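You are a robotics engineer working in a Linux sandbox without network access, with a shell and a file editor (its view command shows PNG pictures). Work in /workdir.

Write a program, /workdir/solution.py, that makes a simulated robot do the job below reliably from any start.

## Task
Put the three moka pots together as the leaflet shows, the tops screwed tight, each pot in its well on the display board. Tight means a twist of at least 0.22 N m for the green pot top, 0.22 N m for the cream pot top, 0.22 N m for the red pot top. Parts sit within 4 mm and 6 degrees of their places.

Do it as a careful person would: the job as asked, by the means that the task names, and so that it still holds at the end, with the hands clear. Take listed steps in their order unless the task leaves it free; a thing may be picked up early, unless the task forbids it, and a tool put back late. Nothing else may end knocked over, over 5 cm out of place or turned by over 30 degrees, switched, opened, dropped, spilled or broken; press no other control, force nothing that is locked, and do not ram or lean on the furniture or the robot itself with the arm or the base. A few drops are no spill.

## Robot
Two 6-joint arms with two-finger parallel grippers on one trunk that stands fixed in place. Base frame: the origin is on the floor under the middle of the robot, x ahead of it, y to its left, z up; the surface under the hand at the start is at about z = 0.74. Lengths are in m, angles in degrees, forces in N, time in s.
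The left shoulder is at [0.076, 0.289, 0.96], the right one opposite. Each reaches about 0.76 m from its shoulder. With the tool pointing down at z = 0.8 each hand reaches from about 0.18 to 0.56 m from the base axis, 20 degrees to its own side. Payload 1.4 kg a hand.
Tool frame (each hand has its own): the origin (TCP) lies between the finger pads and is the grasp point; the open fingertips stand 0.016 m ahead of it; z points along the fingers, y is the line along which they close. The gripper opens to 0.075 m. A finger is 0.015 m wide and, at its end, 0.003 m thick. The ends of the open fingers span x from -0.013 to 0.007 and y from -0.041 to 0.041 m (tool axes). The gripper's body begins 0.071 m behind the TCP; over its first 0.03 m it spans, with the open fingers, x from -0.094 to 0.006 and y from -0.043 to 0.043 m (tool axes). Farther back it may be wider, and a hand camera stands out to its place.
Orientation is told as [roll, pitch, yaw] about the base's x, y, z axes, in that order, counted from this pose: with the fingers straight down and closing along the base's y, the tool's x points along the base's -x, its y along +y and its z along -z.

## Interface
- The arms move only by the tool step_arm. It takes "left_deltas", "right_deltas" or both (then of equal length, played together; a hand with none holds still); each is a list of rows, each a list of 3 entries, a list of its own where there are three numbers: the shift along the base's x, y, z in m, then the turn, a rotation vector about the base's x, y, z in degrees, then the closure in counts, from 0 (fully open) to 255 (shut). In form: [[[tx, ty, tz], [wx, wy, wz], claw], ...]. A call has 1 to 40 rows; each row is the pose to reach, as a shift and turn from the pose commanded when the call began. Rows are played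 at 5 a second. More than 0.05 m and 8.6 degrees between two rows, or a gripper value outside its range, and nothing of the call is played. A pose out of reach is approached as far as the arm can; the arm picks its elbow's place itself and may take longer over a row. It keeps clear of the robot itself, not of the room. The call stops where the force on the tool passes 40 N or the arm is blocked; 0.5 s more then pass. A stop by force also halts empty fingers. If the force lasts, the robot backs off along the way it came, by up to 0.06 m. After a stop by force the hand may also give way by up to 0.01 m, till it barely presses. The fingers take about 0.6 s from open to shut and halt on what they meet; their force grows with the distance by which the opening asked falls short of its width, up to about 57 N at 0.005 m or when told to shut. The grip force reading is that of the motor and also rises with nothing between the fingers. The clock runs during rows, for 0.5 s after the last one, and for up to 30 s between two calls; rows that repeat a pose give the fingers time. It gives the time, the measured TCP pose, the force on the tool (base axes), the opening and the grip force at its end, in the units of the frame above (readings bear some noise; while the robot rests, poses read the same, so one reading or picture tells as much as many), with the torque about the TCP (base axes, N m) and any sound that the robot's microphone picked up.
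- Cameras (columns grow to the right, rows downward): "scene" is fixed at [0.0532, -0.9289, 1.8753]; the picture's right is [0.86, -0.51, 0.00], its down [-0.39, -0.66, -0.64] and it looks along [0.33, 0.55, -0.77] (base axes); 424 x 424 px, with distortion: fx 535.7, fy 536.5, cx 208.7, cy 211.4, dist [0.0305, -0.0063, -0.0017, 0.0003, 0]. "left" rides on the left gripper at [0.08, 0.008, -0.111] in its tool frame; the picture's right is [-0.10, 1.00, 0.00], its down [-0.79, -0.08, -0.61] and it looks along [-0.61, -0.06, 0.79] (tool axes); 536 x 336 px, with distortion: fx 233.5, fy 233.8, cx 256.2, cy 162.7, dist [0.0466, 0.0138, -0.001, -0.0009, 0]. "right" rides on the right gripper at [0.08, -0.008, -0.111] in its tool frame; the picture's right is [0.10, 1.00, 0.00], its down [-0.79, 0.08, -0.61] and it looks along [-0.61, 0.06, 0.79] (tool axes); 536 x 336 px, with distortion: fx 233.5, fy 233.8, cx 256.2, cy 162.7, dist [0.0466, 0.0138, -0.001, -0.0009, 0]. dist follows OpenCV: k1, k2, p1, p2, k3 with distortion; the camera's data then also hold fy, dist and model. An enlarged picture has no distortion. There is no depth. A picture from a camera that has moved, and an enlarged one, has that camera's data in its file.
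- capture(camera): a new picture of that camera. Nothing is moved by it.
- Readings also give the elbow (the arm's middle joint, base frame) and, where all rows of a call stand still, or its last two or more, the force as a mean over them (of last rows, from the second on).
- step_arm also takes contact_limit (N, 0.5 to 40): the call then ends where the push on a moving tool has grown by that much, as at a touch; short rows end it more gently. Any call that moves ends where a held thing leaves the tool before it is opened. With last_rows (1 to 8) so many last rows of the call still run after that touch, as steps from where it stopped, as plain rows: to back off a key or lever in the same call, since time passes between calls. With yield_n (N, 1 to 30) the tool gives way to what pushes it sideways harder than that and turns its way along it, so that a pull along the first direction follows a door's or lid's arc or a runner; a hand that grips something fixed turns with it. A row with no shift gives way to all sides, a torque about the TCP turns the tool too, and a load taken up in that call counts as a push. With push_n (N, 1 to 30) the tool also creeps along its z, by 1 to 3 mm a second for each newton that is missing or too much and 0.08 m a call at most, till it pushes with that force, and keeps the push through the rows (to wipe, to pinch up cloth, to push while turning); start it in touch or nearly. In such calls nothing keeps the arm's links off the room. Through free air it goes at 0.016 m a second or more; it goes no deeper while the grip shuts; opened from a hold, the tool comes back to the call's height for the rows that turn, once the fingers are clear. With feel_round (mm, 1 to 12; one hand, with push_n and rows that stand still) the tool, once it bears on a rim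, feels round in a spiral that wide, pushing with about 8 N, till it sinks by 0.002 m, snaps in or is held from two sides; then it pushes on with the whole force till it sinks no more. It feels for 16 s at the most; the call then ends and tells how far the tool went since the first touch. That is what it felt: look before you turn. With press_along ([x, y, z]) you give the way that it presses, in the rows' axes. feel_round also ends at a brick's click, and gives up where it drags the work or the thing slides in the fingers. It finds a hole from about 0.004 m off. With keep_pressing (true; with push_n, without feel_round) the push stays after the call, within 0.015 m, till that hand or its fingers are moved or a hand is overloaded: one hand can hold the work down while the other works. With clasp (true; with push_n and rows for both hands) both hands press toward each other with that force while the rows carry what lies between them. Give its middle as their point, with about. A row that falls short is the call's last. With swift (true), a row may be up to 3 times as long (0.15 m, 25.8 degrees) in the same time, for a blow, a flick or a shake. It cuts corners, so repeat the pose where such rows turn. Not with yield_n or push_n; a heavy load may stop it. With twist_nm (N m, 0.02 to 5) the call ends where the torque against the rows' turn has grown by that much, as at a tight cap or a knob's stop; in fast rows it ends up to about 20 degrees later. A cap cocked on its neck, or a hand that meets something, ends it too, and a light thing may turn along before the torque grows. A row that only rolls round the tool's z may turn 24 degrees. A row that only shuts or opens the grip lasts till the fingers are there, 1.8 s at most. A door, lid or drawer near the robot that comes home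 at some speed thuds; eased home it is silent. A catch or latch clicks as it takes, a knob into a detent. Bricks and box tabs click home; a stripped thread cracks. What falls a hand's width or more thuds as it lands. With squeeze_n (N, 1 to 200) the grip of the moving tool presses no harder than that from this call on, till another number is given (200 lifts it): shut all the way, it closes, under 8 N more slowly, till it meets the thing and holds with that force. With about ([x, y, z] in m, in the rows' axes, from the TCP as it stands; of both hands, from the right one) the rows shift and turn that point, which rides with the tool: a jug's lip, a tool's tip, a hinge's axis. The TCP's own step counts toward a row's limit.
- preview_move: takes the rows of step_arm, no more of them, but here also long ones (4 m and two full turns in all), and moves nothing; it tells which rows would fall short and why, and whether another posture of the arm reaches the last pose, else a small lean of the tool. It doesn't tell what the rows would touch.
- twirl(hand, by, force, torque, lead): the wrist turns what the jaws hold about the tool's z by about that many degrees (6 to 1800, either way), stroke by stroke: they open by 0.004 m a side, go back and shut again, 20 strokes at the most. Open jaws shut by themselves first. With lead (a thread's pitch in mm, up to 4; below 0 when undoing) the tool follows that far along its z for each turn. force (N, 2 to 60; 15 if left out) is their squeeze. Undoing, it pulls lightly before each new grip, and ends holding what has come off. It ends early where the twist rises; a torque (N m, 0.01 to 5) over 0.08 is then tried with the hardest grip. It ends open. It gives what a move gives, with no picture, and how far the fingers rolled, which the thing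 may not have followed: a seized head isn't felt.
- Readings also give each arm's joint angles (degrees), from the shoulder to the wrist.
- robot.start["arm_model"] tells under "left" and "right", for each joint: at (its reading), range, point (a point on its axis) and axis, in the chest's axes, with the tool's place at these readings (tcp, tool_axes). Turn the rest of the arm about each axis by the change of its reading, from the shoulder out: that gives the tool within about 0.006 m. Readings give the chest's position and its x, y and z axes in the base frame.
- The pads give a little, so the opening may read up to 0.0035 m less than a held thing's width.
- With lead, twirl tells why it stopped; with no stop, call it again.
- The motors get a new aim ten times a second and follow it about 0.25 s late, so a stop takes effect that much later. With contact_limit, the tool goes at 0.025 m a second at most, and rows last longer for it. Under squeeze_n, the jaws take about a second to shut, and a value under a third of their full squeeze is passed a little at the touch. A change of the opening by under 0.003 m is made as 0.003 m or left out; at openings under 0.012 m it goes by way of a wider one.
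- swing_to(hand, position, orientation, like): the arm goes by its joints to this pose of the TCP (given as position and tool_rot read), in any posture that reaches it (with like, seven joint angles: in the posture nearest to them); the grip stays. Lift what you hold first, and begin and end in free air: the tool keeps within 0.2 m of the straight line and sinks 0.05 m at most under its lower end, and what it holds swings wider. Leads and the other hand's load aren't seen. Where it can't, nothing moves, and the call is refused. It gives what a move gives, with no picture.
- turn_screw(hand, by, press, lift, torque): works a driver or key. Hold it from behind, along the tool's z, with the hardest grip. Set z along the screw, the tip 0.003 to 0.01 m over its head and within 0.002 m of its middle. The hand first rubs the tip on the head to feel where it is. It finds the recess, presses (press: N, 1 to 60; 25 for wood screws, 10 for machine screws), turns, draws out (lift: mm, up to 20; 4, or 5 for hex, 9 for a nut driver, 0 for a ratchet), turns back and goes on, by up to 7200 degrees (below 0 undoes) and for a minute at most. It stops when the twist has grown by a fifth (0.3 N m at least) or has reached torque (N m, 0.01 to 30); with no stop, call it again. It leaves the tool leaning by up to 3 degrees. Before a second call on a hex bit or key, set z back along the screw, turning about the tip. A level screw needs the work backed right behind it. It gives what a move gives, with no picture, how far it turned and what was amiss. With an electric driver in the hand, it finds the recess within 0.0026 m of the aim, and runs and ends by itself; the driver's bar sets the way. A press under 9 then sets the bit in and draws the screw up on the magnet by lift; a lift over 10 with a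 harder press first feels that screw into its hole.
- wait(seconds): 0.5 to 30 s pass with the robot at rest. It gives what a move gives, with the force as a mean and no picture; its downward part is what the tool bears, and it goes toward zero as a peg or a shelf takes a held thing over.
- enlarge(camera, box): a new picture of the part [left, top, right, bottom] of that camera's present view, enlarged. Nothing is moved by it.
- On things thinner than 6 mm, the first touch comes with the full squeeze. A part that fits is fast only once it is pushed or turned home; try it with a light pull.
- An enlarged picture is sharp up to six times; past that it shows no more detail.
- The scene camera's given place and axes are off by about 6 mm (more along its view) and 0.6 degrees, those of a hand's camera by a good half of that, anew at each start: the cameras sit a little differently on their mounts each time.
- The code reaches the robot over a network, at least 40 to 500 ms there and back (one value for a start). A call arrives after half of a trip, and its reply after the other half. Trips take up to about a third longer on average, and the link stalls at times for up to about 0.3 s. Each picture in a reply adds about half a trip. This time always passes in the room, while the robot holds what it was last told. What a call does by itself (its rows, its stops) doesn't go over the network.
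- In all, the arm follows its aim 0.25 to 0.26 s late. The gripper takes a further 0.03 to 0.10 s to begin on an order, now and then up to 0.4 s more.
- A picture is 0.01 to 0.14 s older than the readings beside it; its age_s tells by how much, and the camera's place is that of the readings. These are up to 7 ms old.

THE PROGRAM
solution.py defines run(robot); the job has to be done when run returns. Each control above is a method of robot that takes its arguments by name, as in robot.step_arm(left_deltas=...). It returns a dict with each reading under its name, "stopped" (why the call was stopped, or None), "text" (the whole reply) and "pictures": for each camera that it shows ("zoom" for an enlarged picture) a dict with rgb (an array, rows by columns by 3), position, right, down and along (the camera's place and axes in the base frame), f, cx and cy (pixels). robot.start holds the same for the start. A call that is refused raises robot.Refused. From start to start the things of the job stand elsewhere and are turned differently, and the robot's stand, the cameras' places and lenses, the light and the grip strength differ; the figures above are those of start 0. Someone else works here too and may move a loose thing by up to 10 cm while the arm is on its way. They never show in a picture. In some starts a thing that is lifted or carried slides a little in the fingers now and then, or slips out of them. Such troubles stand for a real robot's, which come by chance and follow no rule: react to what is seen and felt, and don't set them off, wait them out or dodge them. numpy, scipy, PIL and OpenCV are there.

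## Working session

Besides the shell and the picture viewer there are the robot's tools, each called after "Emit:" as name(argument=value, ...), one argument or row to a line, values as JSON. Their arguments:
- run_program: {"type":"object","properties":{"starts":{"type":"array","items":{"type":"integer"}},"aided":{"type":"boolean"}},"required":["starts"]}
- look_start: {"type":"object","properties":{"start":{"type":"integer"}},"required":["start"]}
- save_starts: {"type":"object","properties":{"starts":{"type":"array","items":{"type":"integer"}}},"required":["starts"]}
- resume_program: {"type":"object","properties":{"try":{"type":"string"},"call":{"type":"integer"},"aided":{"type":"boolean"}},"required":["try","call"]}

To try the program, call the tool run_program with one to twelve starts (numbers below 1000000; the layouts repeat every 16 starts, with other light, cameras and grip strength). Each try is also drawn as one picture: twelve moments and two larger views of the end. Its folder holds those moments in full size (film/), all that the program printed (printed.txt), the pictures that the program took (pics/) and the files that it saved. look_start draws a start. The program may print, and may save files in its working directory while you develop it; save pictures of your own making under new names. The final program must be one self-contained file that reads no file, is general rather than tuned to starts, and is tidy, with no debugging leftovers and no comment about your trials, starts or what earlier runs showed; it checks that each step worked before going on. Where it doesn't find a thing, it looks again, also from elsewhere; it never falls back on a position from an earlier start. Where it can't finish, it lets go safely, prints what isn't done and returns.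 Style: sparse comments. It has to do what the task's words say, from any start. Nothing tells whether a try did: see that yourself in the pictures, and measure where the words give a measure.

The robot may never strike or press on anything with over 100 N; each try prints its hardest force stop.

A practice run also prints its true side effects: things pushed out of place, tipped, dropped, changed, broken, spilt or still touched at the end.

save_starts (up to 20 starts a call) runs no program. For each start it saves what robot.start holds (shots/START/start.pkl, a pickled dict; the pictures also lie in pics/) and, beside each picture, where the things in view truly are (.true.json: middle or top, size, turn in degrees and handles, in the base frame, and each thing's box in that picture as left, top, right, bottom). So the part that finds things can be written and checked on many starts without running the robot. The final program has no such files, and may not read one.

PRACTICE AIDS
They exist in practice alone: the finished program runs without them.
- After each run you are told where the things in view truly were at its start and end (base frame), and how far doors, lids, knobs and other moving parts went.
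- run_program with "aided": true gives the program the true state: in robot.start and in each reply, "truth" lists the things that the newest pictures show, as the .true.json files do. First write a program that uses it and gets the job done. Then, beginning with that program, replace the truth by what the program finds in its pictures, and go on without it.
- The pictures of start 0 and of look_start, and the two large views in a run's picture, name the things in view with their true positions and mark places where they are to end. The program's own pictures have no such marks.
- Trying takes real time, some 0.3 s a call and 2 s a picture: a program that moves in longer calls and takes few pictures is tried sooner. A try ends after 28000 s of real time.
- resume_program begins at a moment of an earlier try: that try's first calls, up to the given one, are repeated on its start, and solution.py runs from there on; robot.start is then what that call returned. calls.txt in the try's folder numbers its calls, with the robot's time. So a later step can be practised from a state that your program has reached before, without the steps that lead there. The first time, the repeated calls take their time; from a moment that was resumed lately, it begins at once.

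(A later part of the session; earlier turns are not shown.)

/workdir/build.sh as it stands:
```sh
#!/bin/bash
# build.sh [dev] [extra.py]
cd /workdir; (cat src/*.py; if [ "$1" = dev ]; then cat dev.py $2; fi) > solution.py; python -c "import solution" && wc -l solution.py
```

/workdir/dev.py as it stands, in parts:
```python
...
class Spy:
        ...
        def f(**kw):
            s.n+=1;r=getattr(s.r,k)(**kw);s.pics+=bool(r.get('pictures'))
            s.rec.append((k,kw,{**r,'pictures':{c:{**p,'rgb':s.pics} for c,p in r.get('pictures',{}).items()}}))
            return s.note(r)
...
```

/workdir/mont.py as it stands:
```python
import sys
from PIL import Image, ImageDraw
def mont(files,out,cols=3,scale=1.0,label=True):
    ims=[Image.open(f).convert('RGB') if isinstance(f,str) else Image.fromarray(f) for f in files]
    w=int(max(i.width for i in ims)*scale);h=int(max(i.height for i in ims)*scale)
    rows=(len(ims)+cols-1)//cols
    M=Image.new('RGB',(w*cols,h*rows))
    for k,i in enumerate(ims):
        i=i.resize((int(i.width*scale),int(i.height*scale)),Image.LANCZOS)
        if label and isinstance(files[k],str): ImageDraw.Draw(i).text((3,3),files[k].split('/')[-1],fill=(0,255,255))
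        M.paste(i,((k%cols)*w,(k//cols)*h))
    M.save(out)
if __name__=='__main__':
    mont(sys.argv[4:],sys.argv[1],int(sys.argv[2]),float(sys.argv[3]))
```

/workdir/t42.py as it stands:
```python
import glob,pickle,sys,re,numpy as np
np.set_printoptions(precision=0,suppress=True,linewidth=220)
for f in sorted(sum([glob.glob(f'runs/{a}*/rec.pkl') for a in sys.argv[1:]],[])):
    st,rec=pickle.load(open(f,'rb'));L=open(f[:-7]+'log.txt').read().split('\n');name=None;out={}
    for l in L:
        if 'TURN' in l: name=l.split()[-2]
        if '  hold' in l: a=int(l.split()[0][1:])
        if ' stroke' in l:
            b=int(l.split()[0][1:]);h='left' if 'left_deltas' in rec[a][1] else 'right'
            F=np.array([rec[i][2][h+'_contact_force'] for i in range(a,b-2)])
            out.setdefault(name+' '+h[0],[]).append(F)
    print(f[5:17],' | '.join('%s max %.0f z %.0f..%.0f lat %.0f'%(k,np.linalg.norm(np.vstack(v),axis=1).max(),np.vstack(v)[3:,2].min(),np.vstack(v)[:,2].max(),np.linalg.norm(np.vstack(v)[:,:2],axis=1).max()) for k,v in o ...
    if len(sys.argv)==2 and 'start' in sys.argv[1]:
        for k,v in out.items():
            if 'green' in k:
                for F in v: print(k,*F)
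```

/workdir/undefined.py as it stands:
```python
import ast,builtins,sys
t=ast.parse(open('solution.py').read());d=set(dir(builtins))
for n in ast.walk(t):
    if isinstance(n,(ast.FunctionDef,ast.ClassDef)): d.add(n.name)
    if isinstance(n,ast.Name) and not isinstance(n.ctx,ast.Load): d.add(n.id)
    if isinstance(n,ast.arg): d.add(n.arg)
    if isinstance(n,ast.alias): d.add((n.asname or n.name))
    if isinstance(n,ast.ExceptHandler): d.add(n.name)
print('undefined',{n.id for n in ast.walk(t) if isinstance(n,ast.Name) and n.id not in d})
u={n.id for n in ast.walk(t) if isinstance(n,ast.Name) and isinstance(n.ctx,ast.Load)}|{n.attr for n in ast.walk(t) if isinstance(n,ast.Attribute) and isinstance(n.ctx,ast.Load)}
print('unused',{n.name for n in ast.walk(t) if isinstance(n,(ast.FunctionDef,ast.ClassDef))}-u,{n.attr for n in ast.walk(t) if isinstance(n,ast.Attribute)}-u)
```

```bash
cd /workdir && rm -rf src_bak8 && cp -r src src_bak8 && ./build.sh && python undefined.py; awk 'length>120' solution.py; grep -n "LOG\|truth\|pickle\|open(" solution.py; echo ---; grep -n "#" solution.py; echo ---; grep -n '"""' solution.py | cut -c1-150 | head -150; cp solution.py tmp/final_candidate5.py; sed -n 1,30p solution.py
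```

```text
1928 solution.py
undefined set()
unused set() set()
---
94:# ---------------------------------------------------------------- the things of the job
311:# ---------------------------------------------------------------- pictures
447:# ---------------------------------------------------------------- estimation
800:# ---------------------------------------------------------------- the arms
928:# ---------------------------------------------------------------- finding things
1316:# ---------------------------------------------------------------- planning
1325:        # fingertips' depth, gap on the part and off it, how deep it sits, and how far above that it enters,
1326:        # is let go, counts as stuck
1566:# ---------------------------------------------------------------- the job
1805:        how.press -= 0.002  # the top has sunk along its thread, and the next grip is lower by that
---
1:"""Puts three moka pots together on their display board: boilers, funnels, plates, tops, lids.
4:"""
84:    """The least turn that stands the z axis of a pose upright."""
122:    """A turned part, given in mm as (radius, height) above the middle of its foot."""
180:        """Its pose on a level surface, leaning toward x, with its middle over the origin."""
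189:        """Which of the points (own frame) the body hides from the eye."""
208:        """Points, tangents and weights of the edges that are seen from the eye."""
249:    """The slanted card; its origin is the middle of its lower edge."""
274:    """The hand in its own frame: z from the TCP back to the wrist, x away from the camera."""
294:        """Corners of the convex pieces of the fingers and the body."""
300:        """Centres and radii of balls that make up the hand, what its fingers sweep, its camera and the wrist."""
322:    """Edge strength, saturated, as a vector at twice the edge normal's angle."""
334:    """A picture with its lens; all points are given in the camera's own frame."""
368:        """Pixels and unit normals of edge points."""
385:        """How well an outline lies on edges; edges of one direction alone count for little."""
392:        """Offset of the nearest clear edge along each normal, and its weight."""
409:    """Weights that sum to one and give each direction of edge about the same say."""
416:    """T moved by x: a shift, and a turn about the pivot, both in the frame that T lies in."""
433:    """Pixels and normals of edge points, and how they move along these with a motion about the pivot."""
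440:    """Normal equations for the small motion about the pivot that lays the points on edges."""
450:    """Covariance of a pose from three sigmas in mm and three in degrees."""
455:    """The small motion about a point that takes pose A to pose B."""
465:    """Carries a small motion over to a pivot that lies farther by this arm."""
472:    """One Kalman filter over the errors of the arms, the cameras and the things."""
498:        """How the motion of one frame against another depends on all errors."""
516:    """An uncertain pose, in the room or riding on another frame."""
549:    """The links of an arm, and the errors by which the hand's true pose differs from its reading."""
577:        """Joint angles of a pose as it is read; the arm is stretched out toward one that is too far."""
599:        """The angles to command so that the hand truly gets to T; None if there are none."""
628:    """The likely motion about the pivot that lays the outline best on the picture's edges."""
659:    """Lays a shape that is expected at T (camera frame) on the picture.
662:    """
684:    """The pose, and poses that are tilted all round about the mark."""
694:    """Whether two shapes with these marks (camera frame) may overlap in a picture."""
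710:        """One sharp picture of the points of an area, put together from enlarged ones."""
739:        """The things that reach into the picture, each with its pose and with what may hide it."""
752:        """A first, coarse fit of the camera to all that it sees."""
769:        """Fits one thing and, if the fit is credible, learns from it; a doubted one may have shifted or tilted."""
803:    """A step did not work out."""
807:    """A move ended early."""
815:    """The way from A to B, counted in steps of this shift (m) or turn (degrees)."""
841:        """A picture of the hand's camera, with the fingers measured and then masked."""
850:        """Corners of boxes round the arm's links."""
858:        """Plays poses, given as they are read, as rows."""
874:        """After a row that fell short, makes the pose that was reached the commanded one."""
895:        """Comes down to T so slowly that the hand trails steadily."""
906:        """Moves slowly by what is left from where the hand is to T."""
920:        """Sets the opening for the moves to come."""
936:    """The picture's edges, and where it shows anything, laid on a level plane."""
946:    """The weighted mean of a plane's values at these points, with their origin at each of its cells."""
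955:    """How well level edges fit at each cell of the plane."""
961:    """Whether a shape has room at these places."""
975:    """A picture, and where its camera was as far as is known by now."""
996:        """The same picture with these parts masked."""
1004:        """The picture's colours at points of the room, and whether they are in view."""
1027:    """How well all the pictures bear out that the shape stands at T, give or take some mm."""
1057:    """How well the pictures together show the shape at T after each of these motions about its middle."""
1071:    """The pose near T that all the pictures bear out best, with its score."""
1081:    """Likely poses of a part that leans or lies on its side near a place."""
1129:    """The turn about its axis that lays a top's handle on a dark bar in the pictures, and the bar's contrast."""
1146:    """The contrast of small dark spots in a plate's middle; its underside has none."""
1160:    """What is known of the robot's errors and of the things."""
1177:        """The share of the table that the scene camera misses with the arm at these angles."""
1188:        """All things that stand somewhere, the lost ones where they were seen last."""
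1204:        """Gives each thing the guessed place that the pictures bear out best, unless another has it."""
1218:        """Guesses on the rims of the parts near its last place."""
1236:        """Learns an arm's errors anew, beginning with the picture that lets all of them fit best."""
1246:        """Finds a lost part near its last place: in its seat, standing, perched on another part or lying."""
1278:        """Learns from a new picture, which has to show these things; gives the poorest quality of their fits."""
1302:        """For each pose of a hand, the least distance from it and its load to anything else."""
1319:    """How a part is held, and how it sits on the thing under it; the table is in mm."""
1346:        """The board and the parts of this pot that are in their seats."""
1356:        """The part and what it stands on or in."""
1361:        """The hand's pose on the part; a top is held from inside, by its rim."""
1371:        """How far the part stands above the fingertips that hold it."""
1375:        """How far the part's rim is from its place, and the height along the thread that this is counted from."""
1385:        """From now on the part rides on its base."""
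1400:        """The hand's pose that brings the part it holds to a spot, or to its seat if that is None."""
1407:    """The two poses on the way down to T from which the hand looks."""
1424:        """The table is known to reach as far as things stand on it; the rack is where the plates begin."""
1431:        """The cost and the yaw of the best way to come down on a point."""
1445:        """A part that is laid on its side is turned across the arm, whose wrist can then lean either way."""
1453:        """Free places on the table, each with a lean for the part; first those that suit the seat's arm too."""
1481:        """The best grasp that brings a part to its seat or, failing that, to a place for a second grasp."""
1500:        """The first of the spots (None is the seat) where the held part can be put, with the yaw for it."""
1508:        """A pose over a free part of the table from which a point under T is seen, past any held part."""
1521:        """The arm for turning a top on its boiler, with the yaw that a stroke begins at and its length."""
1537:        """The angles with the hand lifted to z, and drawn in as far as that needs."""
1547:        """The lowest way to these angles that keeps the hand and its load clear of everything."""
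1608:        """Travels to the upper station over T, or as near to it as the arm reaches."""
1618:        """Looks from high up at the table, this far from the arm's base."""
1635:        """Finds all that stands loose, with the scene camera and both hands' cameras."""
1652:        """Looks for a missing part round its last place, then everywhere."""
1663:        """Brings the fingers down at a part, looking twice on the way."""
1693:        """Holds a plate out to the other hand, which takes it from the other side."""
1719:        """Makes sure of the part in the hand, which may have slid."""
1726:        """Looks from the side at the last part of the stack; one that has shifted has to be mounted anew."""
1735:        """Puts the held part into its seat or, if that is out of reach, on a free spot."""
1763:        """Draws back from a part and looks at it, in doubt from another side too."""
1777:        """Pushes down the high side of a part that is cocked in its seat."""
1797:        """Turns a top clockwise, pressing it down so that its well brakes the boiler; gives the last twist."""
1815:        """Screws a top tight, then turns the whole pot on in its well till the handle points as in the leaflet."""
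1863:        """Lowers what the hand holds by touch, on to a free spot if there is a way to one."""
1888:        """The steps come in the leaflet's order; one that keeps failing waits for the other pots."""
"""Puts three moka pots together on their display board: boilers, funnels, plates, tops, lids.

The parts are found by laying their outlines on the pictures' edges; the same fits calibrate the arms and cameras.
"""

import contextlib
import copy
import functools
import itertools
import math
from collections import namedtuple

import cv2
import numpy as np
from scipy import ndimage
from scipy.spatial.transform import Rotation

UP = np.array([0.0, 0.0, 1.0])
DEG = math.pi / 180
CUBE = np.array([(x, y, z) for x in (-1, 1) for y in (-1, 1) for z in (-1, 1)], float)


def rot(v):
    return cv2.Rodrigues(np.asarray(v, float))[0]


def rotvec(R):
    return Rotation.from_matrix(R).as_rotvec()
```

Emit:
run_program(
  starts=[240,241,242,243,244,245],
)

```text
start 240: the program ran to its end; ended at 1106 s after 675 calls; force stops 0; side effects: none; picture: runs/050_start240/film.png
truly, at the start (base frame, m): beech display board middle [0.355, -0.156, 0.749], turned -93.0 degrees; small boiler middle [0.558, 0.042, 0.766], turned -31.0 degrees; small coffee funnel middle [0.638, -0.257, 0.762], turned -94.0 degrees; small filter plate middle [0.484, -0.089, 0.762], turned -87.0 degrees; green pot lid middle [0.403, -0.566, 0.754], turned 165.0 degrees; medium boiler middle [0.327, 0.13, 0.77], turned -156.0 degrees; medium coffee funnel middle [0.485, 0.139, 0.766], turned -80.0 degrees; medium filter plate middle [0.489, -0.169, 0.762], turned -87.0 degrees; cream pot lid middle [0.36, 0.243, 0.754], turned -81.0 degrees; large boiler middle [0.697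, 0.085, 0.774], turned 73.0 degrees; large coffee funnel middle [0.563, -0.164, 0.776], turned -87.0 degrees; large filter plate middle [0.494, -0.249, 0.762], turned -87.0 degrees; red pot lid middle [0.571, 0.239, 0.754], turned -96.0 degrees; green pot top middle [0.576, -0.369, 0.773], turned -26.0 degrees; cream pot top middle [0.396, -0.447, 0.777], turned -156.0 degrees; red pot top middle [0.54, -0.53, 0.781], turned 58.0 degrees
truly, at the end (base frame, m): beech display board middle [0.353, -0.156, 0.749], turned -93.0 degrees; small boiler middle [0.367, -0.022, 0.778], turned -132.0 degrees; green pot lid middle [0.367, -0.023, 0.869], turned -115.0 degrees; medium boiler middle [0.36, -0.152, 0.782], turned -144.0 degrees; cream pot lid middle [0.359, -0.151, 0.885], turned -127.0 degrees; large boiler middle [0.351, -0.286, 0.786], turned -116.0 degrees; red pot lid middle [0.352, -0.287, 0.901], turned -132.0 degrees; green pot top middle [0.366, -0.033, 0.827], turned -94.0 degrees; cream pot top middle [0.359, -0.162, 0.839], turned -95.0 degrees; red pot top middle [0.351, -0.297, 0.851], turned -93.0 degrees
large boiler: the large boiler is not where it was
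cream top: the cream top is not where it was
all three pots are put together

start 241: the program ran to its end; ended at 1185 s after 646 calls; force stops 0; side effects: none; picture: runs/050_start241/film.png
truly, at the start (base frame, m): beech display board middle [0.323, -0.068, 0.749], turned -92.0 degrees; small boiler middle [0.308, 0.346, 0.766], turned -130.0 degrees; small coffee funnel middle [0.57, -0.132, 0.768], turned -81.0 degrees; small filter plate middle [0.473, 0.015, 0.762], turned -81.0 degrees; green pot lid middle [0.294, -0.462, 0.754], turned 10.0 degrees; medium boiler middle [0.521, 0.142, 0.77], turned 164.0 degrees; medium coffee funnel middle [0.573, 0.027, 0.766], turned -81.0 degrees; medium filter plate middle [0.485, -0.064, 0.762], turned -81.0 degrees; cream pot lid middle [0.326, 0.207, 0.754], turned 99.0 degrees; large boiler middle [0.644, 0.191, 0.774], turned 92.0 degrees; large coffee funnel middle [0.558, -0.053, 0.776], turned -81.0 degrees; large filter plate middle [0.497, -0.143, 0.762], turned -81.0 degrees; red pot lid middle [0.548, 0.307, 0.754], turned 36.0 degrees; green pot top middle [0.561, -0.249, 0.773], turned -7.0 degrees; cream pot top middle [0.313, -0.339, 0.777], turned 9.0 degrees; red pot top middle [0.518, -0.401, 0.781], turned -128.0 degrees
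truly, at the end (base frame, m): beech display board middle [0.322, -0.068, 0.749], turned -92.0 degrees; small boiler middle [0.331, 0.066, 0.778], turned 63.0 degrees; green pot lid middle [0.331, 0.066, 0.869], turned -153.0 degrees; medium boiler middle [0.328, -0.064, 0.782], turned 5.0 degrees; cream pot lid middle [0.329, -0.064, 0.885], turned 65.0 degrees; large boiler middle [0.322, -0.2, 0.786], turned 75.0 degrees; red pot lid middle [0.323, -0.2, 0.901], turned -27.0 degrees; green pot top middle [0.331, 0.055, 0.827], turned -92.0 degrees; cream pot top middle [0.328, -0.075, 0.839], turned -93.0 degrees; red pot top middle [0.322, -0.211, 0.851], turned -90.0 degrees
large plate: stopped in row 8 (right hand): the held thing left the tool; the commanded pose is now the measured one
all three pots are put together

start 242: the program ran to its end; ended at 1059 s after 681 calls; force stops 0; side effects: none; picture: runs/050_start242/film.png
truly, at the start (base frame, m): beech display board middle [0.275, -0.024, 0.749], turned -97.0 degrees; small boiler middle [0.52, 0.265, 0.766], turned -147.0 degrees; small coffee funnel middle [0.532, -0.128, 0.762], turned -98.0 degrees; small filter plate middle [0.411, 0.06, 0.762], turned -90.0 degrees; green pot lid middle [0.323, -0.436, 0.754], turned 123.0 degrees; medium boiler middle [0.241, 0.288, 0.77], turned 76.0 degrees; medium coffee funnel middle [0.519, 0.06, 0.766], turned -94.0 degrees; medium filter plate middle [0.411, -0.02, 0.762], turned -90.0 degrees; cream pot lid middle [0.221, 0.428, 0.754], turned 100.0 degrees; large boiler middle [0.372, 0.302, 0.774], turned -81.0 degrees; large coffee funnel middle [0.485, -0.02, 0.776], turned -90.0 degrees; large filter plate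 middle [0.411, -0.1, 0.762], turned -90.0 degrees; red pot lid middle [0.354, 0.427, 0.754], turned -122.0 degrees; green pot top middle [0.435, -0.241, 0.773], turned -4.0 degrees; cream pot top middle [0.264, -0.3, 0.777], turned 34.0 degrees; red pot top middle [0.526, -0.375, 0.781], turned -99.0 degrees
truly, at the end (base frame, m): beech display board middle [0.275, -0.025, 0.749], turned -97.0 degrees; small boiler middle [0.296, 0.109, 0.778], turned 64.0 degrees; green pot lid middle [0.297, 0.108, 0.869], turned -148.0 degrees; medium boiler middle [0.281, -0.02, 0.782], turned -68.0 degrees; cream pot lid middle [0.28, -0.019, 0.885], turned -33.0 degrees; large boiler middle [0.263, -0.156, 0.786], turned -159.0 degrees; red pot lid middle [0.264, -0.156, 0.901], turned 149.0 degrees; green pot top middle [0.294, 0.098, 0.827], turned -100.0 degrees; cream pot top middle [0.28, -0.031, 0.839], turned -98.0 degrees; red pot top middle [0.262, -0.166, 0.851], turned -98.0 degrees
all three pots are put together

start 243: the program ran to its end; ended at 1247 s after 748 calls; force stops 0; side effects: none; picture: runs/050_start243/film.png
truly, at the start (base frame, m): beech display board middle [0.359, -0.087, 0.749], turned -92.0 degrees; small boiler middle [0.502, 0.079, 0.766], turned -117.0 degrees; small coffee funnel middle [0.576, -0.196, 0.768], turned -87.0 degrees; small filter plate middle [0.494, -0.04, 0.762], turned -87.0 degrees; green pot lid middle [0.33, -0.544, 0.754], turned 102.0 degrees; medium boiler middle [0.335, 0.179, 0.77], turned -117.0 degrees; medium coffee funnel middle [0.604, 0.072, 0.766], turned -59.0 degrees; medium filter plate middle [0.498, -0.12, 0.762], turned -87.0 degrees; cream pot lid middle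 [0.339, 0.326, 0.754], turned 18.0 degrees; large boiler middle [0.49, 0.205, 0.774], turned -99.0 degrees; large coffee funnel middle [0.572, -0.116, 0.776], turned -87.0 degrees; large filter plate middle [0.502, -0.2, 0.762], turned -87.0 degrees; red pot lid middle [0.721, 0.218, 0.754], turned 93.0 degrees; green pot top middle [0.541, -0.305, 0.773], turned 0.0 degrees; cream pot top middle [0.445, -0.466, 0.777], turned -79.0 degrees; red pot top middle [0.627, -0.415, 0.781], turned -33.0 degrees
truly, at the end (base frame, m): beech display board middle [0.357, -0.087, 0.749], turned -92.0 degrees; small boiler middle [0.366, 0.047, 0.778], turned 9.0 degrees; green pot lid middle [0.365, 0.048, 0.869], turned 83.0 degrees; medium boiler middle [0.362, -0.083, 0.782], turned -82.0 degrees; cream pot lid middle [0.362, -0.083, 0.885], turned -38.0 degrees; large boiler middle [0.357, -0.218, 0.786], turned 159.0 degrees; red pot lid middle [0.358, -0.217, 0.901], turned 40.0 degrees; green pot top middle [0.365, 0.036, 0.827], turned -93.0 degrees; cream pot top middle [0.361, -0.094, 0.839], turned -93.0 degrees; red pot top middle [0.357, -0.229, 0.851], turned -92.0 degrees
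medium boiler: the medium boiler is not where it was
red lid: the hand did not get to the red lid
all three pots are put together

start 244: the program ran to its end; ended at 1321 s after 660 calls; force stops 0; side effects: none; picture: runs/050_start244/film.png
truly, at the start (base frame, m): beech display board middle [0.304, -0.147, 0.749], turned -91.0 degrees; small boiler middle [0.521, 0.077, 0.766], turned -86.0 degrees; small coffee funnel middle [0.535, -0.191, 0.768], turned -92.0 degrees; small filter plate middle [0.467, -0.029, 0.762], turned -92.0 degrees; green pot lid middle [0.396, -0.614, 0.754], turned -80.0 degrees; medium boiler middle [0.299, 0.13, 0.77], turned -48.0 degrees; medium coffee funnel middle [0.541, -0.031, 0.772], turned -92.0 degrees; medium filter plate middle [0.464, -0.109, 0.762], turned -92.0 degrees; cream pot lid middle [0.305, 0.3, 0.754], turned -180.0 degrees; large boiler middle [0.421, 0.189, 0.774], turned -88.0 degrees; large coffee funnel middle [0.538, -0.111, 0.776], turned -92.0 degrees; large filter plate middle [0.461, -0.189, 0.762], turned -92.0 degrees; red pot lid middle [0.472, 0.331, 0.754], turned 97.0 degrees; green pot top middle [0.462, -0.324, 0.773], turned -32.0 degrees; cream pot top middle [0.315, -0.439, 0.777], turned 168.0 degrees; red pot top middle [0.535, -0.494, 0.781], turned -71.0 degrees
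truly, at the end (base frame, m): beech display board middle [0.303, -0.148, 0.749], turned -92.0 degrees; small boiler middle [0.312, -0.014, 0.778], turned -165.0 degrees; green pot lid middle [0.312, -0.015, 0.869], turned 13.0 degrees; medium boiler middle [0.309, -0.142, 0.782], turned -117.0 degrees; cream pot lid middle [0.309, -0.142, 0.885], turned 71.0 degrees; large boiler middle [0.304, -0.279, 0.786], turned -163.0 degrees; red pot lid middle [0.305, -0.278, 0.901], turned 47.0 degrees; green pot top middle [0.312, -0.024, 0.827], turned -90.0 degrees; cream pot top middle [0.309, -0.152, 0.839], turned -90.0 degrees; red pot top middle [0.304, -0.29, 0.851], turned -90.0 degrees
large boiler: the large boiler is not where it was
all three pots are put together

start 245: the program ran to its end; ended at 1213 s after 668 calls; force stops 0; side effects: none; picture: runs/050_start245/film.png
truly, at the start (base frame, m): beech display board middle [0.335, -0.11, 0.749], turned -85.0 degrees; small boiler middle [0.465, 0.115, 0.766], turned -94.0 degrees; small coffee funnel middle [0.562, -0.204, 0.762], turned -66.0 degrees; small filter plate middle [0.461, -0.04, 0.762], turned -90.0 degrees; green pot lid middle [0.283, -0.395, 0.754], turned -14.0 degrees; medium boiler middle [0.306, 0.158, 0.77], turned -88.0 degrees; medium coffee funnel middle [0.562, -0.096, 0.766], turned -107.0 degrees; medium filter plate middle [0.461, -0.12, 0.762], turned -90.0 degrees; cream pot lid middle [0.301, 0.278, 0.754], turned -52.0 degrees; large boiler middle [0.432, 0.234, 0.774], turned 164.0 degrees; large coffee funnel middle [0.575, 0.161, 0.77], turned 96.0 degrees; large filter plate middle [0.461, -0.2, 0.762], turned -90.0 degrees; red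 pot lid middle [0.574, 0.328, 0.754], turned 96.0 degrees; green pot top middle [0.535, -0.319, 0.773], turned -51.0 degrees; cream pot top middle [0.401, -0.441, 0.777], turned 65.0 degrees; red pot top middle [0.547, -0.458, 0.781], turned -94.0 degrees
truly, at the end (base frame, m): beech display board middle [0.333, -0.11, 0.749], turned -85.0 degrees; small boiler middle [0.325, 0.026, 0.778], turned -90.0 degrees; green pot lid middle [0.325, 0.027, 0.869], turned -13.0 degrees; medium boiler middle [0.338, -0.104, 0.782], turned 73.0 degrees; cream pot lid middle [0.339, -0.104, 0.885], turned -63.0 degrees; large boiler middle [0.35, -0.24, 0.786], turned 129.0 degrees; red pot lid middle [0.35, -0.239, 0.901], turned 31.0 degrees; green pot top middle [0.326, 0.015, 0.827], turned -87.0 degrees; cream pot top middle [0.339, -0.115, 0.839], turned -85.0 degrees; red pot top middle [0.35, -0.251, 0.851], turned -86.0 degrees
all three pots are put together
```

```bash
cd /workdir; cat pics.py; grep -n "left the tool" runs/050_start241/calls.txt | cut -c1-200; sed -n 1,5p runs/050_start241/calls.txt | cut -c1-200; ls runs/050_start241/pics | grep png | sed -n 50,90p | tr '\n' ' '
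```

```text
import sys,glob,os
from mont import mont
fs=[]
for a in sys.argv[2:]:
    if 'start' in a: files=sorted([f for f in glob.glob(f'/workdir/runs/{a}/pics/*.png') if not os.path.basename(f).startswith('000_')],key=lambda f:int(os.path.basename(f).split('_')[0]))
    else: fs.append(files[int(a)-1])
if os.path.exists('tmp/a.png'): os.remove('tmp/a.png')
mont(fs,'tmp/a.png',min(len(fs),3),float(sys.argv[1]))
1 3.5 s step_arm
2 7.2 s step_arm
3 7.4 s capture
4 7.9 s enlarge
5 8.4 s enlarge
143_right.png 146_zoom.png 152_zoom.png 156_left.png 160_zoom.png 166_left.png 169_left.png 172_zoom.png 178_zoom.png 181_right.png 185_zoom.png 192_right.png 194_right.png 198_zoom.png 203_zoom.png 208_right.png 211_zoom.png 216_zoom.png 222_zoom.png 224_zoom.png 226_zoom.png 228_zoom.png 231_zoom.png 233_zoom.png 236_zoom.png 238_zoom.png 242_right.png 245_zoom.png 250_zoom.png 252_right.png 254_right.png 257_zoom.png 263_zoom.png 267_right.png 270_zoom.png 276_zoom.png 278_right.png 280_right.png 283_zoom.png 288_zoom.png 292_left.png 
```

View /workdir/runs/050_start241/film.png

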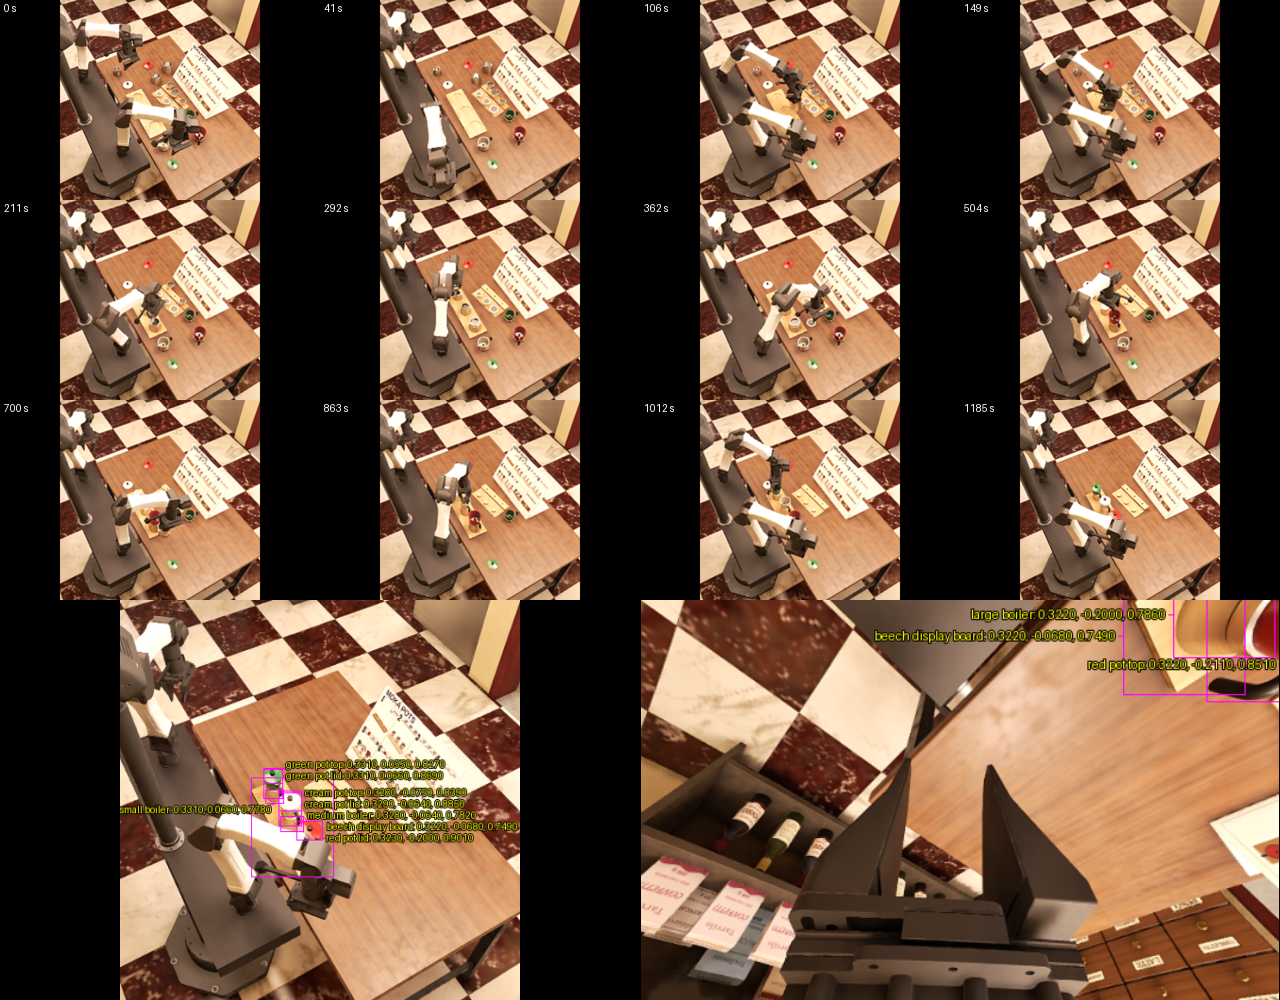

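```bash
cd /workdir && python - <<'E'
from mont import mont
d='runs/050_start241/pics/'
mont([d+n+'.png' for n in '216_zoom 222_zoom 226_zoom 245_zoom 250_zoom 263_zoom'.split()],'tmp/s241.png',3,0.6)
E
```

```text
(no output)
```

View /workdir/tmp/s241.png

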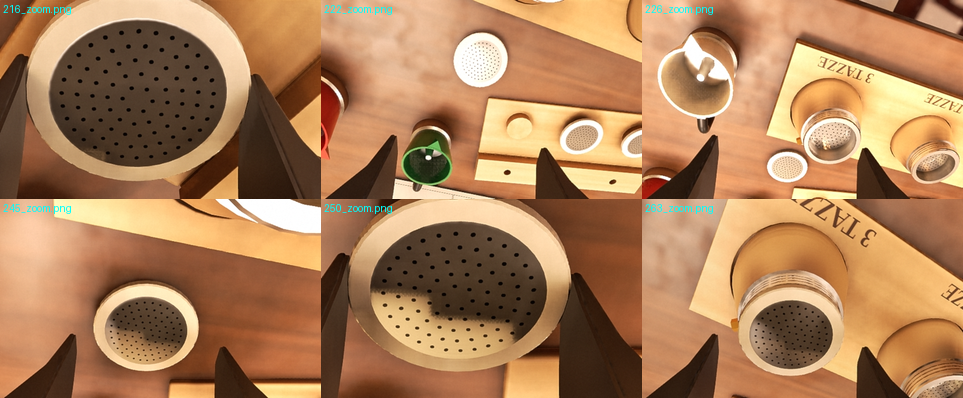

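Emit:
run_program(
  starts=[246,247,248,249,250],
)

```text
start 246: the program ran to its end; ended at 1079 s after 677 calls; force stops 0; side effects: none; picture: runs/051_start246/film.png
truly, at the start (base frame, m): beech display board middle [0.338, -0.11, 0.749], turned -89.0 degrees; small boiler middle [0.457, 0.161, 0.766], turned 128.0 degrees; small coffee funnel middle [0.569, -0.225, 0.762], turned -39.0 degrees; small filter plate middle [0.461, -0.04, 0.762], turned -90.0 degrees; green pot lid middle [0.311, -0.55, 0.754], turned -67.0 degrees; medium boiler middle [0.341, 0.149, 0.77], turned -31.0 degrees; medium coffee funnel middle [0.572, -0.033, 0.766], turned -175.0 degrees; medium filter plate middle [0.461, -0.12, 0.762], turned -90.0 degrees; cream pot lid middle [0.348, 0.311, 0.754], turned 3.0 degrees; large boiler middle [0.631, 0.213, 0.774], turned 80.0 degrees; large coffee funnel middle [0.535, -0.12, 0.776], turned -90.0 degrees; large filter plate middle [0.461, -0.2, 0.762], turned -90.0 degrees; red pot lid middle [0.47, 0.303, 0.754], turned -66.0 degrees; green pot top middle [0.529, -0.336, 0.773], turned -4.0 degrees; cream pot top middle [0.329, -0.418, 0.777], turned 0.0 degrees; red pot top middle [0.455, -0.533, 0.781], turned 27.0 degrees
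truly, at the end (base frame, m): beech display board middle [0.336, -0.111, 0.749], turned -89.0 degrees; small boiler middle [0.34, 0.025, 0.778], turned -5.0 degrees; green pot lid middle [0.34, 0.024, 0.869], turned 124.0 degrees; medium boiler middle [0.341, -0.107, 0.782], turned -64.0 degrees; cream pot lid middle [0.341, -0.106, 0.885], turned -55.0 degrees; large boiler middle [0.343, -0.242, 0.786], turned -12.0 degrees; red pot lid middle [0.344, -0.243, 0.901], turned -129.0 degrees; green pot top middle [0.34, 0.014, 0.827], turned -91.0 degrees; cream pot top middle [0.341, -0.117, 0.839], turned -90.0 degrees; red pot top middle [0.343, -0.253, 0.851], turned -89.0 degrees
all three pots are put together

start 247: the program ran to its end; ended at 1092 s after 662 calls; force stops 1, the hardest at 40 N; side effects: none; picture: runs/051_start247/film.png
truly, at the start (base frame, m): beech display board middle [0.275, -0.072, 0.749], turned -94.0 degrees; small boiler middle [0.43, 0.15, 0.766], turned -70.0 degrees; small coffee funnel middle [0.479, -0.171, 0.768], turned -99.0 degrees; small filter plate middle [0.431, -0.001, 0.762], turned -99.0 degrees; green pot lid middle [0.257, -0.494, 0.754], turned 106.0 degrees; medium boiler middle [0.344, 0.286, 0.77], turned 150.0 degrees; medium coffee funnel middle [0.536, 0.084, 0.766], turned 102.0 degrees; medium filter plate middle [0.418, -0.08, 0.762], turned -99.0 degrees; cream pot lid middle [0.301, 0.397, 0.754], turned 118.0 degrees; large boiler middle [0.473, 0.315, 0.774], turned 108.0 degrees; large coffee funnel middle [0.541, 0.167, 0.77], turned -164.0 degrees; large filter plate middle [0.406, -0.159, 0.762], turned -99.0 degrees; red pot lid middle [0.441, 0.436, 0.754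], turned 72.0 degrees; green pot top middle [0.394, -0.516, 0.773], turned -111.0 degrees; cream pot top middle [0.308, -0.375, 0.777], turned -180.0 degrees; red pot top middle [0.465, -0.3, 0.781], turned -1.0 degrees
truly, at the end (base frame, m): beech display board middle [0.274, -0.073, 0.749], turned -94.0 degrees; small boiler middle [0.289, 0.063, 0.778], turned -132.0 degrees; green pot lid middle [0.289, 0.062, 0.869], turned -64.0 degrees; medium boiler middle [0.279, -0.067, 0.782], turned 153.0 degrees; cream pot lid middle [0.278, -0.067, 0.885], turned 139.0 degrees; large boiler middle [0.27, -0.203, 0.786], turned -50.0 degrees; red pot lid middle [0.271, -0.203, 0.901], turned -14.0 degrees; green pot top middle [0.288, 0.052, 0.827], turned -96.0 degrees; cream pot top middle [0.278, -0.078, 0.839], turned -94.0 degrees; red pot top middle [0.269, -0.214, 0.851], turned -94.0 degrees
green top: stopped in row 2 (left hand): the force on the tool passed its limit at 40 N (the readings are from after the stop); the commanded pose is now the measured one
all three pots are put together

start 248: the program ran to its end; ended at 1131 s after 684 calls; force stops 0; side effects: none; picture: runs/051_start248/film.png
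truly, at the start (base frame, m): beech display board middle [0.291, -0.014, 0.749], turned -87.0 degrees; small boiler middle [0.372, 0.41, 0.766], turned 55.0 degrees; small coffee funnel middle [0.485, -0.1, 0.768], turned -90.0 degrees; small filter plate middle [0.411, 0.06, 0.762], turned -90.0 degrees; green pot lid middle [0.273, -0.433, 0.754], turned 165.0 degrees; medium boiler middle [0.244, 0.25, 0.77], turned -93.0 degrees; medium coffee funnel middle [0.485, 0.06, 0.772], turned -90.0 degrees; medium filter plate middle [0.411, -0.02, 0.762], turned -90.0 degrees; cream pot lid middle [0.255, 0.428, 0.754], turned 18.0 degrees; large boiler middle [0.37, 0.276, 0.774], turned -106.0 degrees; large coffee funnel middle [0.509, 0.182, 0.77], turned 100.0 degrees; large filter plate middle [0.411, -0.1, 0.762], turned -90.0 degrees; red pot lid middle [0.628, 0.324, 0.754], turned -149.0 degrees; green pot top middle [0.439, -0.204, 0.773], turned 13.0 degrees; cream pot top middle [0.29, -0.331, 0.777], turned 11.0 degrees; red pot top middle [0.457, -0.366, 0.781], turned -68.0 degrees
truly, at the end (base frame, m): beech display board middle [0.29, -0.014, 0.749], turned -87.0 degrees; small boiler middle [0.289, 0.121, 0.778], turned -109.0 degrees; green pot lid middle [0.289, 0.121, 0.869], turned -79.0 degrees; medium boiler middle [0.294, -0.008, 0.782], turned 155.0 degrees; cream pot lid middle [0.295, -0.007, 0.885], turned -80.0 degrees; large boiler middle [0.301, -0.145, 0.786], turned 165.0 degrees; red pot lid middle [0.302, -0.145, 0.901], turned 146.0 degrees; green pot top middle [0.29, 0.111, 0.827], turned -87.0 degrees; cream pot top middle [0.295, -0.019, 0.839], turned -85.0 degrees; red pot top middle [0.302, -0.155, 0.851], turned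 -87.0 degrees
cream lid: the cream lid is not where it was
all three pots are put together

start 249: the program ran to its end; ended at 1091 s after 653 calls; force stops 0; side effects: none; picture: runs/051_start249/film.png
truly, at the start (base frame, m): beech display board middle [0.247, 0.083, 0.749], turned -93.0 degrees; small boiler middle [0.573, 0.256, 0.766], turned 17.0 degrees; small coffee funnel middle [0.504, -0.092, 0.768], turned -86.0 degrees; small filter plate middle [0.419, 0.063, 0.762], turned -86.0 degrees; medium boiler middle [0.334, 0.387, 0.77], turned -178.0 degrees; medium coffee funnel middle [0.493, 0.068, 0.772], turned -86.0 degrees; medium filter plate middle [0.424, -0.017, 0.762], turned -86.0 degrees; cream pot lid middle [0.223, 0.388, 0.754], turned -76.0 degrees; large boiler middle [0.412, 0.249, 0.774], turned 157.0 degrees; large coffee funnel middle [0.498, -0.012, 0.776], turned -86.0 degrees; large filter plate middle [0.43, -0.097, 0.762], turned -86.0 degrees; red pot lid middle [0.478, 0.369, 0.754], turned -22.0 degrees; green pot top middle [0.447, -0.245, 0.773], turned 3.0 degrees; cream pot top middle [0.261, -0.237, 0.777], turned 13.0 degrees; red pot top middle [0.398, -0.416, 0.781], turned 140.0 degrees; beech parts rack middle [0.456, -0.015, 0.75], turned -86.0 degrees
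truly, at the end (base frame, m): beech display board middle [0.246, 0.082, 0.749], turned -93.0 degrees; small boiler middle [0.26, 0.216, 0.778], turned 106.0 degrees; green pot lid middle [0.26, 0.216, 0.869], turned 152.0 degrees; medium boiler middle [0.251, 0.086, 0.782], turned 74.0 degrees; cream pot lid middle [0.251, 0.086, 0.885], turned 167.0 degrees; large boiler middle [0.245, -0.048, 0.786], turned -173.0 degrees; red pot lid middle [0.246, -0.048, 0.901], turned -83.0 degrees; green pot top middle [0.26, 0.205, 0.827], turned -92.0 degrees; cream pot top middle [0.25, 0.075, 0.839], turned -94.0 degrees; red pot top middle [0.245, -0.059, 0.851], turned -92.0 degrees
all three pots are put together

start 250: the program ran to its end; ended at 1170 s after 703 calls; force stops 0; side effects: none; picture: runs/051_start250/film.png
truly, at the start (base frame, m): beech display board middle [0.316, -0.137, 0.749], turned 93.0 degrees; small boiler middle [0.475, 0.181, 0.766], turned 158.0 degrees; small coffee funnel middle [0.53, -0.127, 0.768], turned -83.0 degrees; small filter plate middle [0.436, 0.023, 0.762], turned -83.0 degrees; green pot lid middle [0.427, -0.495, 0.754], turned -40.0 degrees; medium boiler middle [0.67, 0.159, 0.77], turned 126.0 degrees; medium coffee funnel middle [0.509, 0.032, 0.772], turned -83.0 degrees; medium filter plate middle [0.446, -0.057, 0.762], turned -83.0 degrees; cream pot lid middle [0.325, 0.319, 0.754], turned -42.0 degrees; large boiler middle [0.282, 0.183, 0.774], turned 113.0 degrees; large coffee funnel middle [0.519, -0.047, 0.776], turned -83.0 degrees; large filter plate middle [0.456, -0.136, 0.762], turned -83.0 degrees; red pot lid middle [0.449, 0.33, 0.754], turned -178.0 degrees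; green pot top middle [0.483, -0.307, 0.773], turned -171.0 degrees; cream pot top middle [0.307, -0.388, 0.777], turned -174.0 degrees; red pot top middle [0.575, -0.464, 0.781], turned -75.0 degrees
truly, at the end (base frame, m): beech display board middle [0.314, -0.138, 0.749], turned 92.0 degrees; small boiler middle [0.315, -0.274, 0.778], turned 45.0 degrees; green pot lid middle [0.315, -0.274, 0.869], turned -6.0 degrees; medium boiler middle [0.308, -0.143, 0.782], turned -24.0 degrees; cream pot lid middle [0.309, -0.143, 0.885], turned -125.0 degrees; large boiler middle [0.303, -0.009, 0.786], turned -134.0 degrees; red pot lid middle [0.304, -0.01, 0.901], turned 127.0 degrees; green pot top middle [0.315, -0.263, 0.827], turned 91.0 degrees; cream pot top middle [0.308, -0.132, 0.839], turned 93.0 degrees; red pot top middle [0.303, 0.002, 0.851], turned 93.0 degrees
large boiler: the large boiler is not where it was
all three pots are put together
```

```bash
cd /workdir; python - <<'E'
L=[l.split() for l in open('runs/051_start247/calls.txt')]
import os
P={int(f.split('_')[0]) for f in os.listdir('runs/051_start247/pics') if f.endswith('png')}
out=[]
for a,b in zip(L,L[1:]):
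    n=int(b[0])
    if n>470 and n<600:
        out.append('%d:%.1f%s'%(n,float(b[1])-float(a[1]),'' if b[3]=='step_arm' else ' '+b[3]+'\n'))
print(' '.join(out))
E
cat runs/051_start247/printed.txt; sed -n '/def turning/,/def raised/p' src/i_plan.py; sed -n '/^class Handling/,/^def stations/p' src/i_plan.py
```

```text
471:0.2 enlarge
 472:1.6 473:4.9 474:3.5 475:0.2 capture
 476:1.3 477:1.2 478:0.2 enlarge
 479:2.3 480:1.1 481:5.7 482:1.1 483:1.7 484:1.7 485:1.5 486:1.5 487:1.5 488:1.4 489:0.9 490:1.3 491:5.9 492:0.2 enlarge
 493:1.2 494:5.7 495:1.7 496:1.7 497:1.7 498:1.5 499:1.5 500:1.5 501:1.5 502:0.9 503:1.3 504:5.9 505:0.2 enlarge
 506:1.2 507:5.7 508:1.8 509:1.8 510:1.1 511:1.3 512:1.7 513:1.7 514:0.2 capture
 515:1.3 516:1.3 517:0.2 enlarge
 518:2.3 519:1.1 520:5.7 521:1.0 522:1.7 523:1.7 524:1.5 525:1.5 526:1.5 527:1.5 528:0.9 529:1.3 530:5.9 531:0.2 enlarge
 532:1.1 533:5.7 534:1.8 535:1.9 536:1.7 537:1.5 538:1.5 539:1.5 540:1.5 541:0.9 542:1.5 543:5.9 544:0.2 enlarge
 545:1.2 546:5.7 547:1.7 548:1.7 549:1.7 550:1.5 551:1.5 552:1.5 553:1.5 554:0.9 555:1.0 556:6.0 557:0.2 enlarge
 558:1.2 559:5.6 560:1.7 561:1.7 562:1.7 563:1.5 564:1.5 565:1.5 566:1.5 567:0.9 568:1.1 569:1.5 570:3.9 571:0.2 capture
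 572:1.2 573:0.2 capture
 574:1.3 575:1.5 576:0.1 enlarge
 577:2.1 578:1.1 579:5.7 580:1.1 581:1.7 582:1.7 583:1.5 584:1.5 585:1.5 586:1.5 587:0.9 588:1.1 589:1.5 590:1.1 591:0.1 capture
 592:4.8 593:0.2 capture
 594:1.4 595:1.3 596:0.2 enlarge
 597:1.8 598:1.1 599:2.7
green top: stopped in row 2 (left hand): the force on the tool passed its limit at 40 N (the readings are from after the stop); the commanded pose is now the measured one
all three pots are put together
    def turning(self, how):
        """The arm for turning a top on its boiler, with the yaw that a stroke begins at and its length."""
        options = []
        for arm in self.room.arms:
            yaws = arm.chain.heading(how.part.at) + DEG * np.arange(100, -101, -10)
            poses = [[T, stations(T, how.depth)[1]] for T in (how.grasp(yaw, 0) for yaw in yaws)]
            fine = [all(arm.chain.angles_for(T, MARGIN) is not None for T in pair)
                    and self.room.clearance(pair, how.width, None, [how.part]).min() > 0.008 for pair in poses]
            for (run,) in ndimage.find_objects(ndimage.label(fine)[0]):
                span = yaws[run][0] - yaws[run][-1]
                options.append((span / norm(how.part.at - arm.chain.base), arm, yaws[run][0], span))
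        if not options or max(option[3] for option in options) < 60 * DEG:
            raise Trouble(f"no way was found to turn the {how.part.shape.name}")
        return max(options, key=lambda option: option[0])[1:]

    @staticmethod
    def raised(chain, q, z):
class Handling:
    """How a part is held, and how it sits on the thing under it; the table is in mm."""

    def __init__(self, room, part):
        shape, pot = part.shape, room.pots[part.shape.size]
        n, h = 1000 * shape.neck, 1000 * shape.height
        under = {"funnel": "boiler", "plate": "funnel", "top": "boiler", "lid": "top"}.get(shape.kind)
        # fingertips' depth, gap on the part and off it, how deep it sits, and how far above that it enters,
        # is let go, counts as stuck
        *lengths, self.squeeze, self.max_tilt = {
            "boiler": (9, 2 * n, 2 * n + 20, 6, 6, -1, 2.2, 25, 70),
            "funnel": (5, 2 * n - 2, 2 * n + 18, h - 1.2, h, 6.5, 13, 22, 60),
            "plate": (5.5, 2 * n - 1.8, 2 * n + 18, 2.8, 3, 1, 5, 7, 40),
            "top": (18, 2.3 * n - 18, 2.3 * n - 33, 4, 10, -1, 2.2, 200, 40),
            "lid": (13, 16, 40, 5, 5, -0.5, 2.4, 20, 50),
        }[shape.kind]
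        self.depth, self.width, self.free, sunk, self.entry, self.short, self.stuck = np.array(lengths) / 1000
        self.part, self.pot, self.board, self.inside = part, pot, room.board, shape.kind == "top"
        self.free = min(self.free, Gripper.opening)
        self.base = pot[under] if under else room.board
        self.offset = (self.base.shape.height - sunk) * UP + (0 if under else Board.wells[shape.size])
        self.thread = 0.006 * self.inside
        self.press, self.mounted, self.failures = 0.0, False, 0

    def done(self):
        return self.mounted and self.part.parent is self.base

    def stack(self):
        """The board and the parts of this pot that are in their seats."""
        return [self.board] + [part for part in self.pot.values() if isinstance(part.parent, Frame)]

    def seat(self):
        return apply(self.base.pose, self.offset)

    def at_seat(self):
        return norm((self.part.at - self.seat())[:2]) < self.part.shape.radius

    def touched(self):
        """The part and what it stands on or in."""
        on_board = self.part.at[2] > TABLE + 0.014 and not leaning(self.part.pose, 12)
        return [self.part, *(self.stack() if self.at_seat() else [self.board] if on_board else [])]

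    def grasp(self, yaw, tilt):
        """The hand's pose on the part; a top is held from inside, by its rim."""
        height = self.part.shape.height - (0 if self.inside else self.depth)
        if self.at_seat():
            height = max(height, self.base.at[2] + self.base.shape.height + 0.001 - self.part.at[2])
        anchor = np.array([0.007, 0, self.depth - Gripper.tip] if self.inside else [0, 0, -Gripper.tip])
        anchor += (-0.0085 * math.sin(tilt), 0, 0.01 * max(0.0, 0.7 - math.cos(tilt)))
        R = righting(self.part.pose).T @ rot_z(yaw) @ rot_y(-tilt)
        return pose(apply(self.part.pose, height * UP), R) @ pose(-anchor)

    def rise(self):
        """How far the part stands above the fingertips that hold it."""
        return self.depth + self.part.shape.radius * norm(self.part.pose[:2, 2])

    def misfit(self, screwed=False):
        """How far the part's rim is from its place, and the height along the thread that this is counted from."""
        off = apply(inv(self.base.pose) @ self.part.pose, self.part.mark) - self.part.mark - self.offset
        height = -self.thread if screwed else float(np.clip(off[2], -self.thread, 0))
        return off - height * UP, height

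    def sits(self, screwed=False):
        off, level = self.misfit(screwed)[0], self.part.pose[:3, 2] @ self.base.pose[:3, 2]
        return not self.part.held and norm(off[:2]) < 0.0032 and abs(off[2]) < 0.0025 and level > math.cos(4.5 * DEG)

    def settle(self, screwed=False):
        """From now on the part rides on its base."""
        off, height = self.misfit(screwed)
        turn = rot_z(yaw_of(inv(self.base.pose) @ self.part.pose))
        self.part.put(pose(self.offset + (*off[:2], height), turn), spread(0.6, 0.6, 0.3, 0.5, 0.5, 0), self.base)

    def cocked(self):
        return self.part.shape.kind == "funnel" and not self.part.held and norm(self.misfit()[0][:2]) < 0.008

    def askew(self):
        return wrap(yaw_of(self.part.pose) - yaw_of(self.board.pose))

    def holds(self, gap):
        return -0.004 < gap - self.width < (0.006 if self.inside else 0.002)

    def hand(self, in_hand, spot, yaw):
        """The hand's pose that brings the part it holds to a spot, or to its seat if that is None."""
        point, lean = spot or (self.seat(), 0)
        R = rot_z(-yaw_of(righting(in_hand))) @ righting(in_hand)
        return pose(point, rot_z(yaw)) @ self.part.shape.rest(lean) @ pose(-R @ in_hand[:3, 3], R)


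def stations(T, entry):
```

```bash
cd /workdir && python t42.py 048_start217; cmp solution.py tmp/final_candidate5.py && echo same; cat > solution.py <<'E'
def run(robot):
    r = robot.start
    print(r["text"][:420])
    r = robot.wait(seconds=1)
    print(r["text"][:420])
E
```

```text
048_start217 red r max 23 z 14..23 lat 6 | cream l max 27 z 18..26 lat 5 | green l max 35 z 21..34 lat 7
green l [3. 1. 8.] [ 2.  0. 19.] [ 3. -2. 24.] [ 0. -3. 24.] [ 0. -3. 25.] [ 0. -1. 22.]
green l [ 3.  2. 25.] [ 2.  1. 23.] [ 4. -3. 25.] [-1. -3. 23.] [ 0. -6. 22.] [-2. -4. 23.]
green l [ 1.  2. 25.] [ 4.  4. 24.] [ 4. -3. 25.] [-0. -4. 24.] [-1. -2. 24.] [-2. -2. 25.]
green l [ 2.  4. 23.] [ 3.  3. 23.] [ 3. -1. 21.] [ 2. -5. 23.] [ 1. -6. 24.] [-3. -2. 24.]
green l [ 2.  4. 23.] [ 4.  1. 22.] [ 2. -0. 26.] [ 4. -4. 23.] [ 1. -5. 25.] [-2. -4. 24.]
green l [ 2.  4. 24.] [ 3.  2. 25.] [ 4. -0. 22.] [ 3. -2. 26.] [ 2. -4. 26.] [ 0. -4. 23.]
green l [-0.  2. 21.] [ 2.  3. 25.] [ 2.  4. 24.] [ 2.  6. 28.] [ 2.  2. 28.] [ 5.  5. 34.]
same
```

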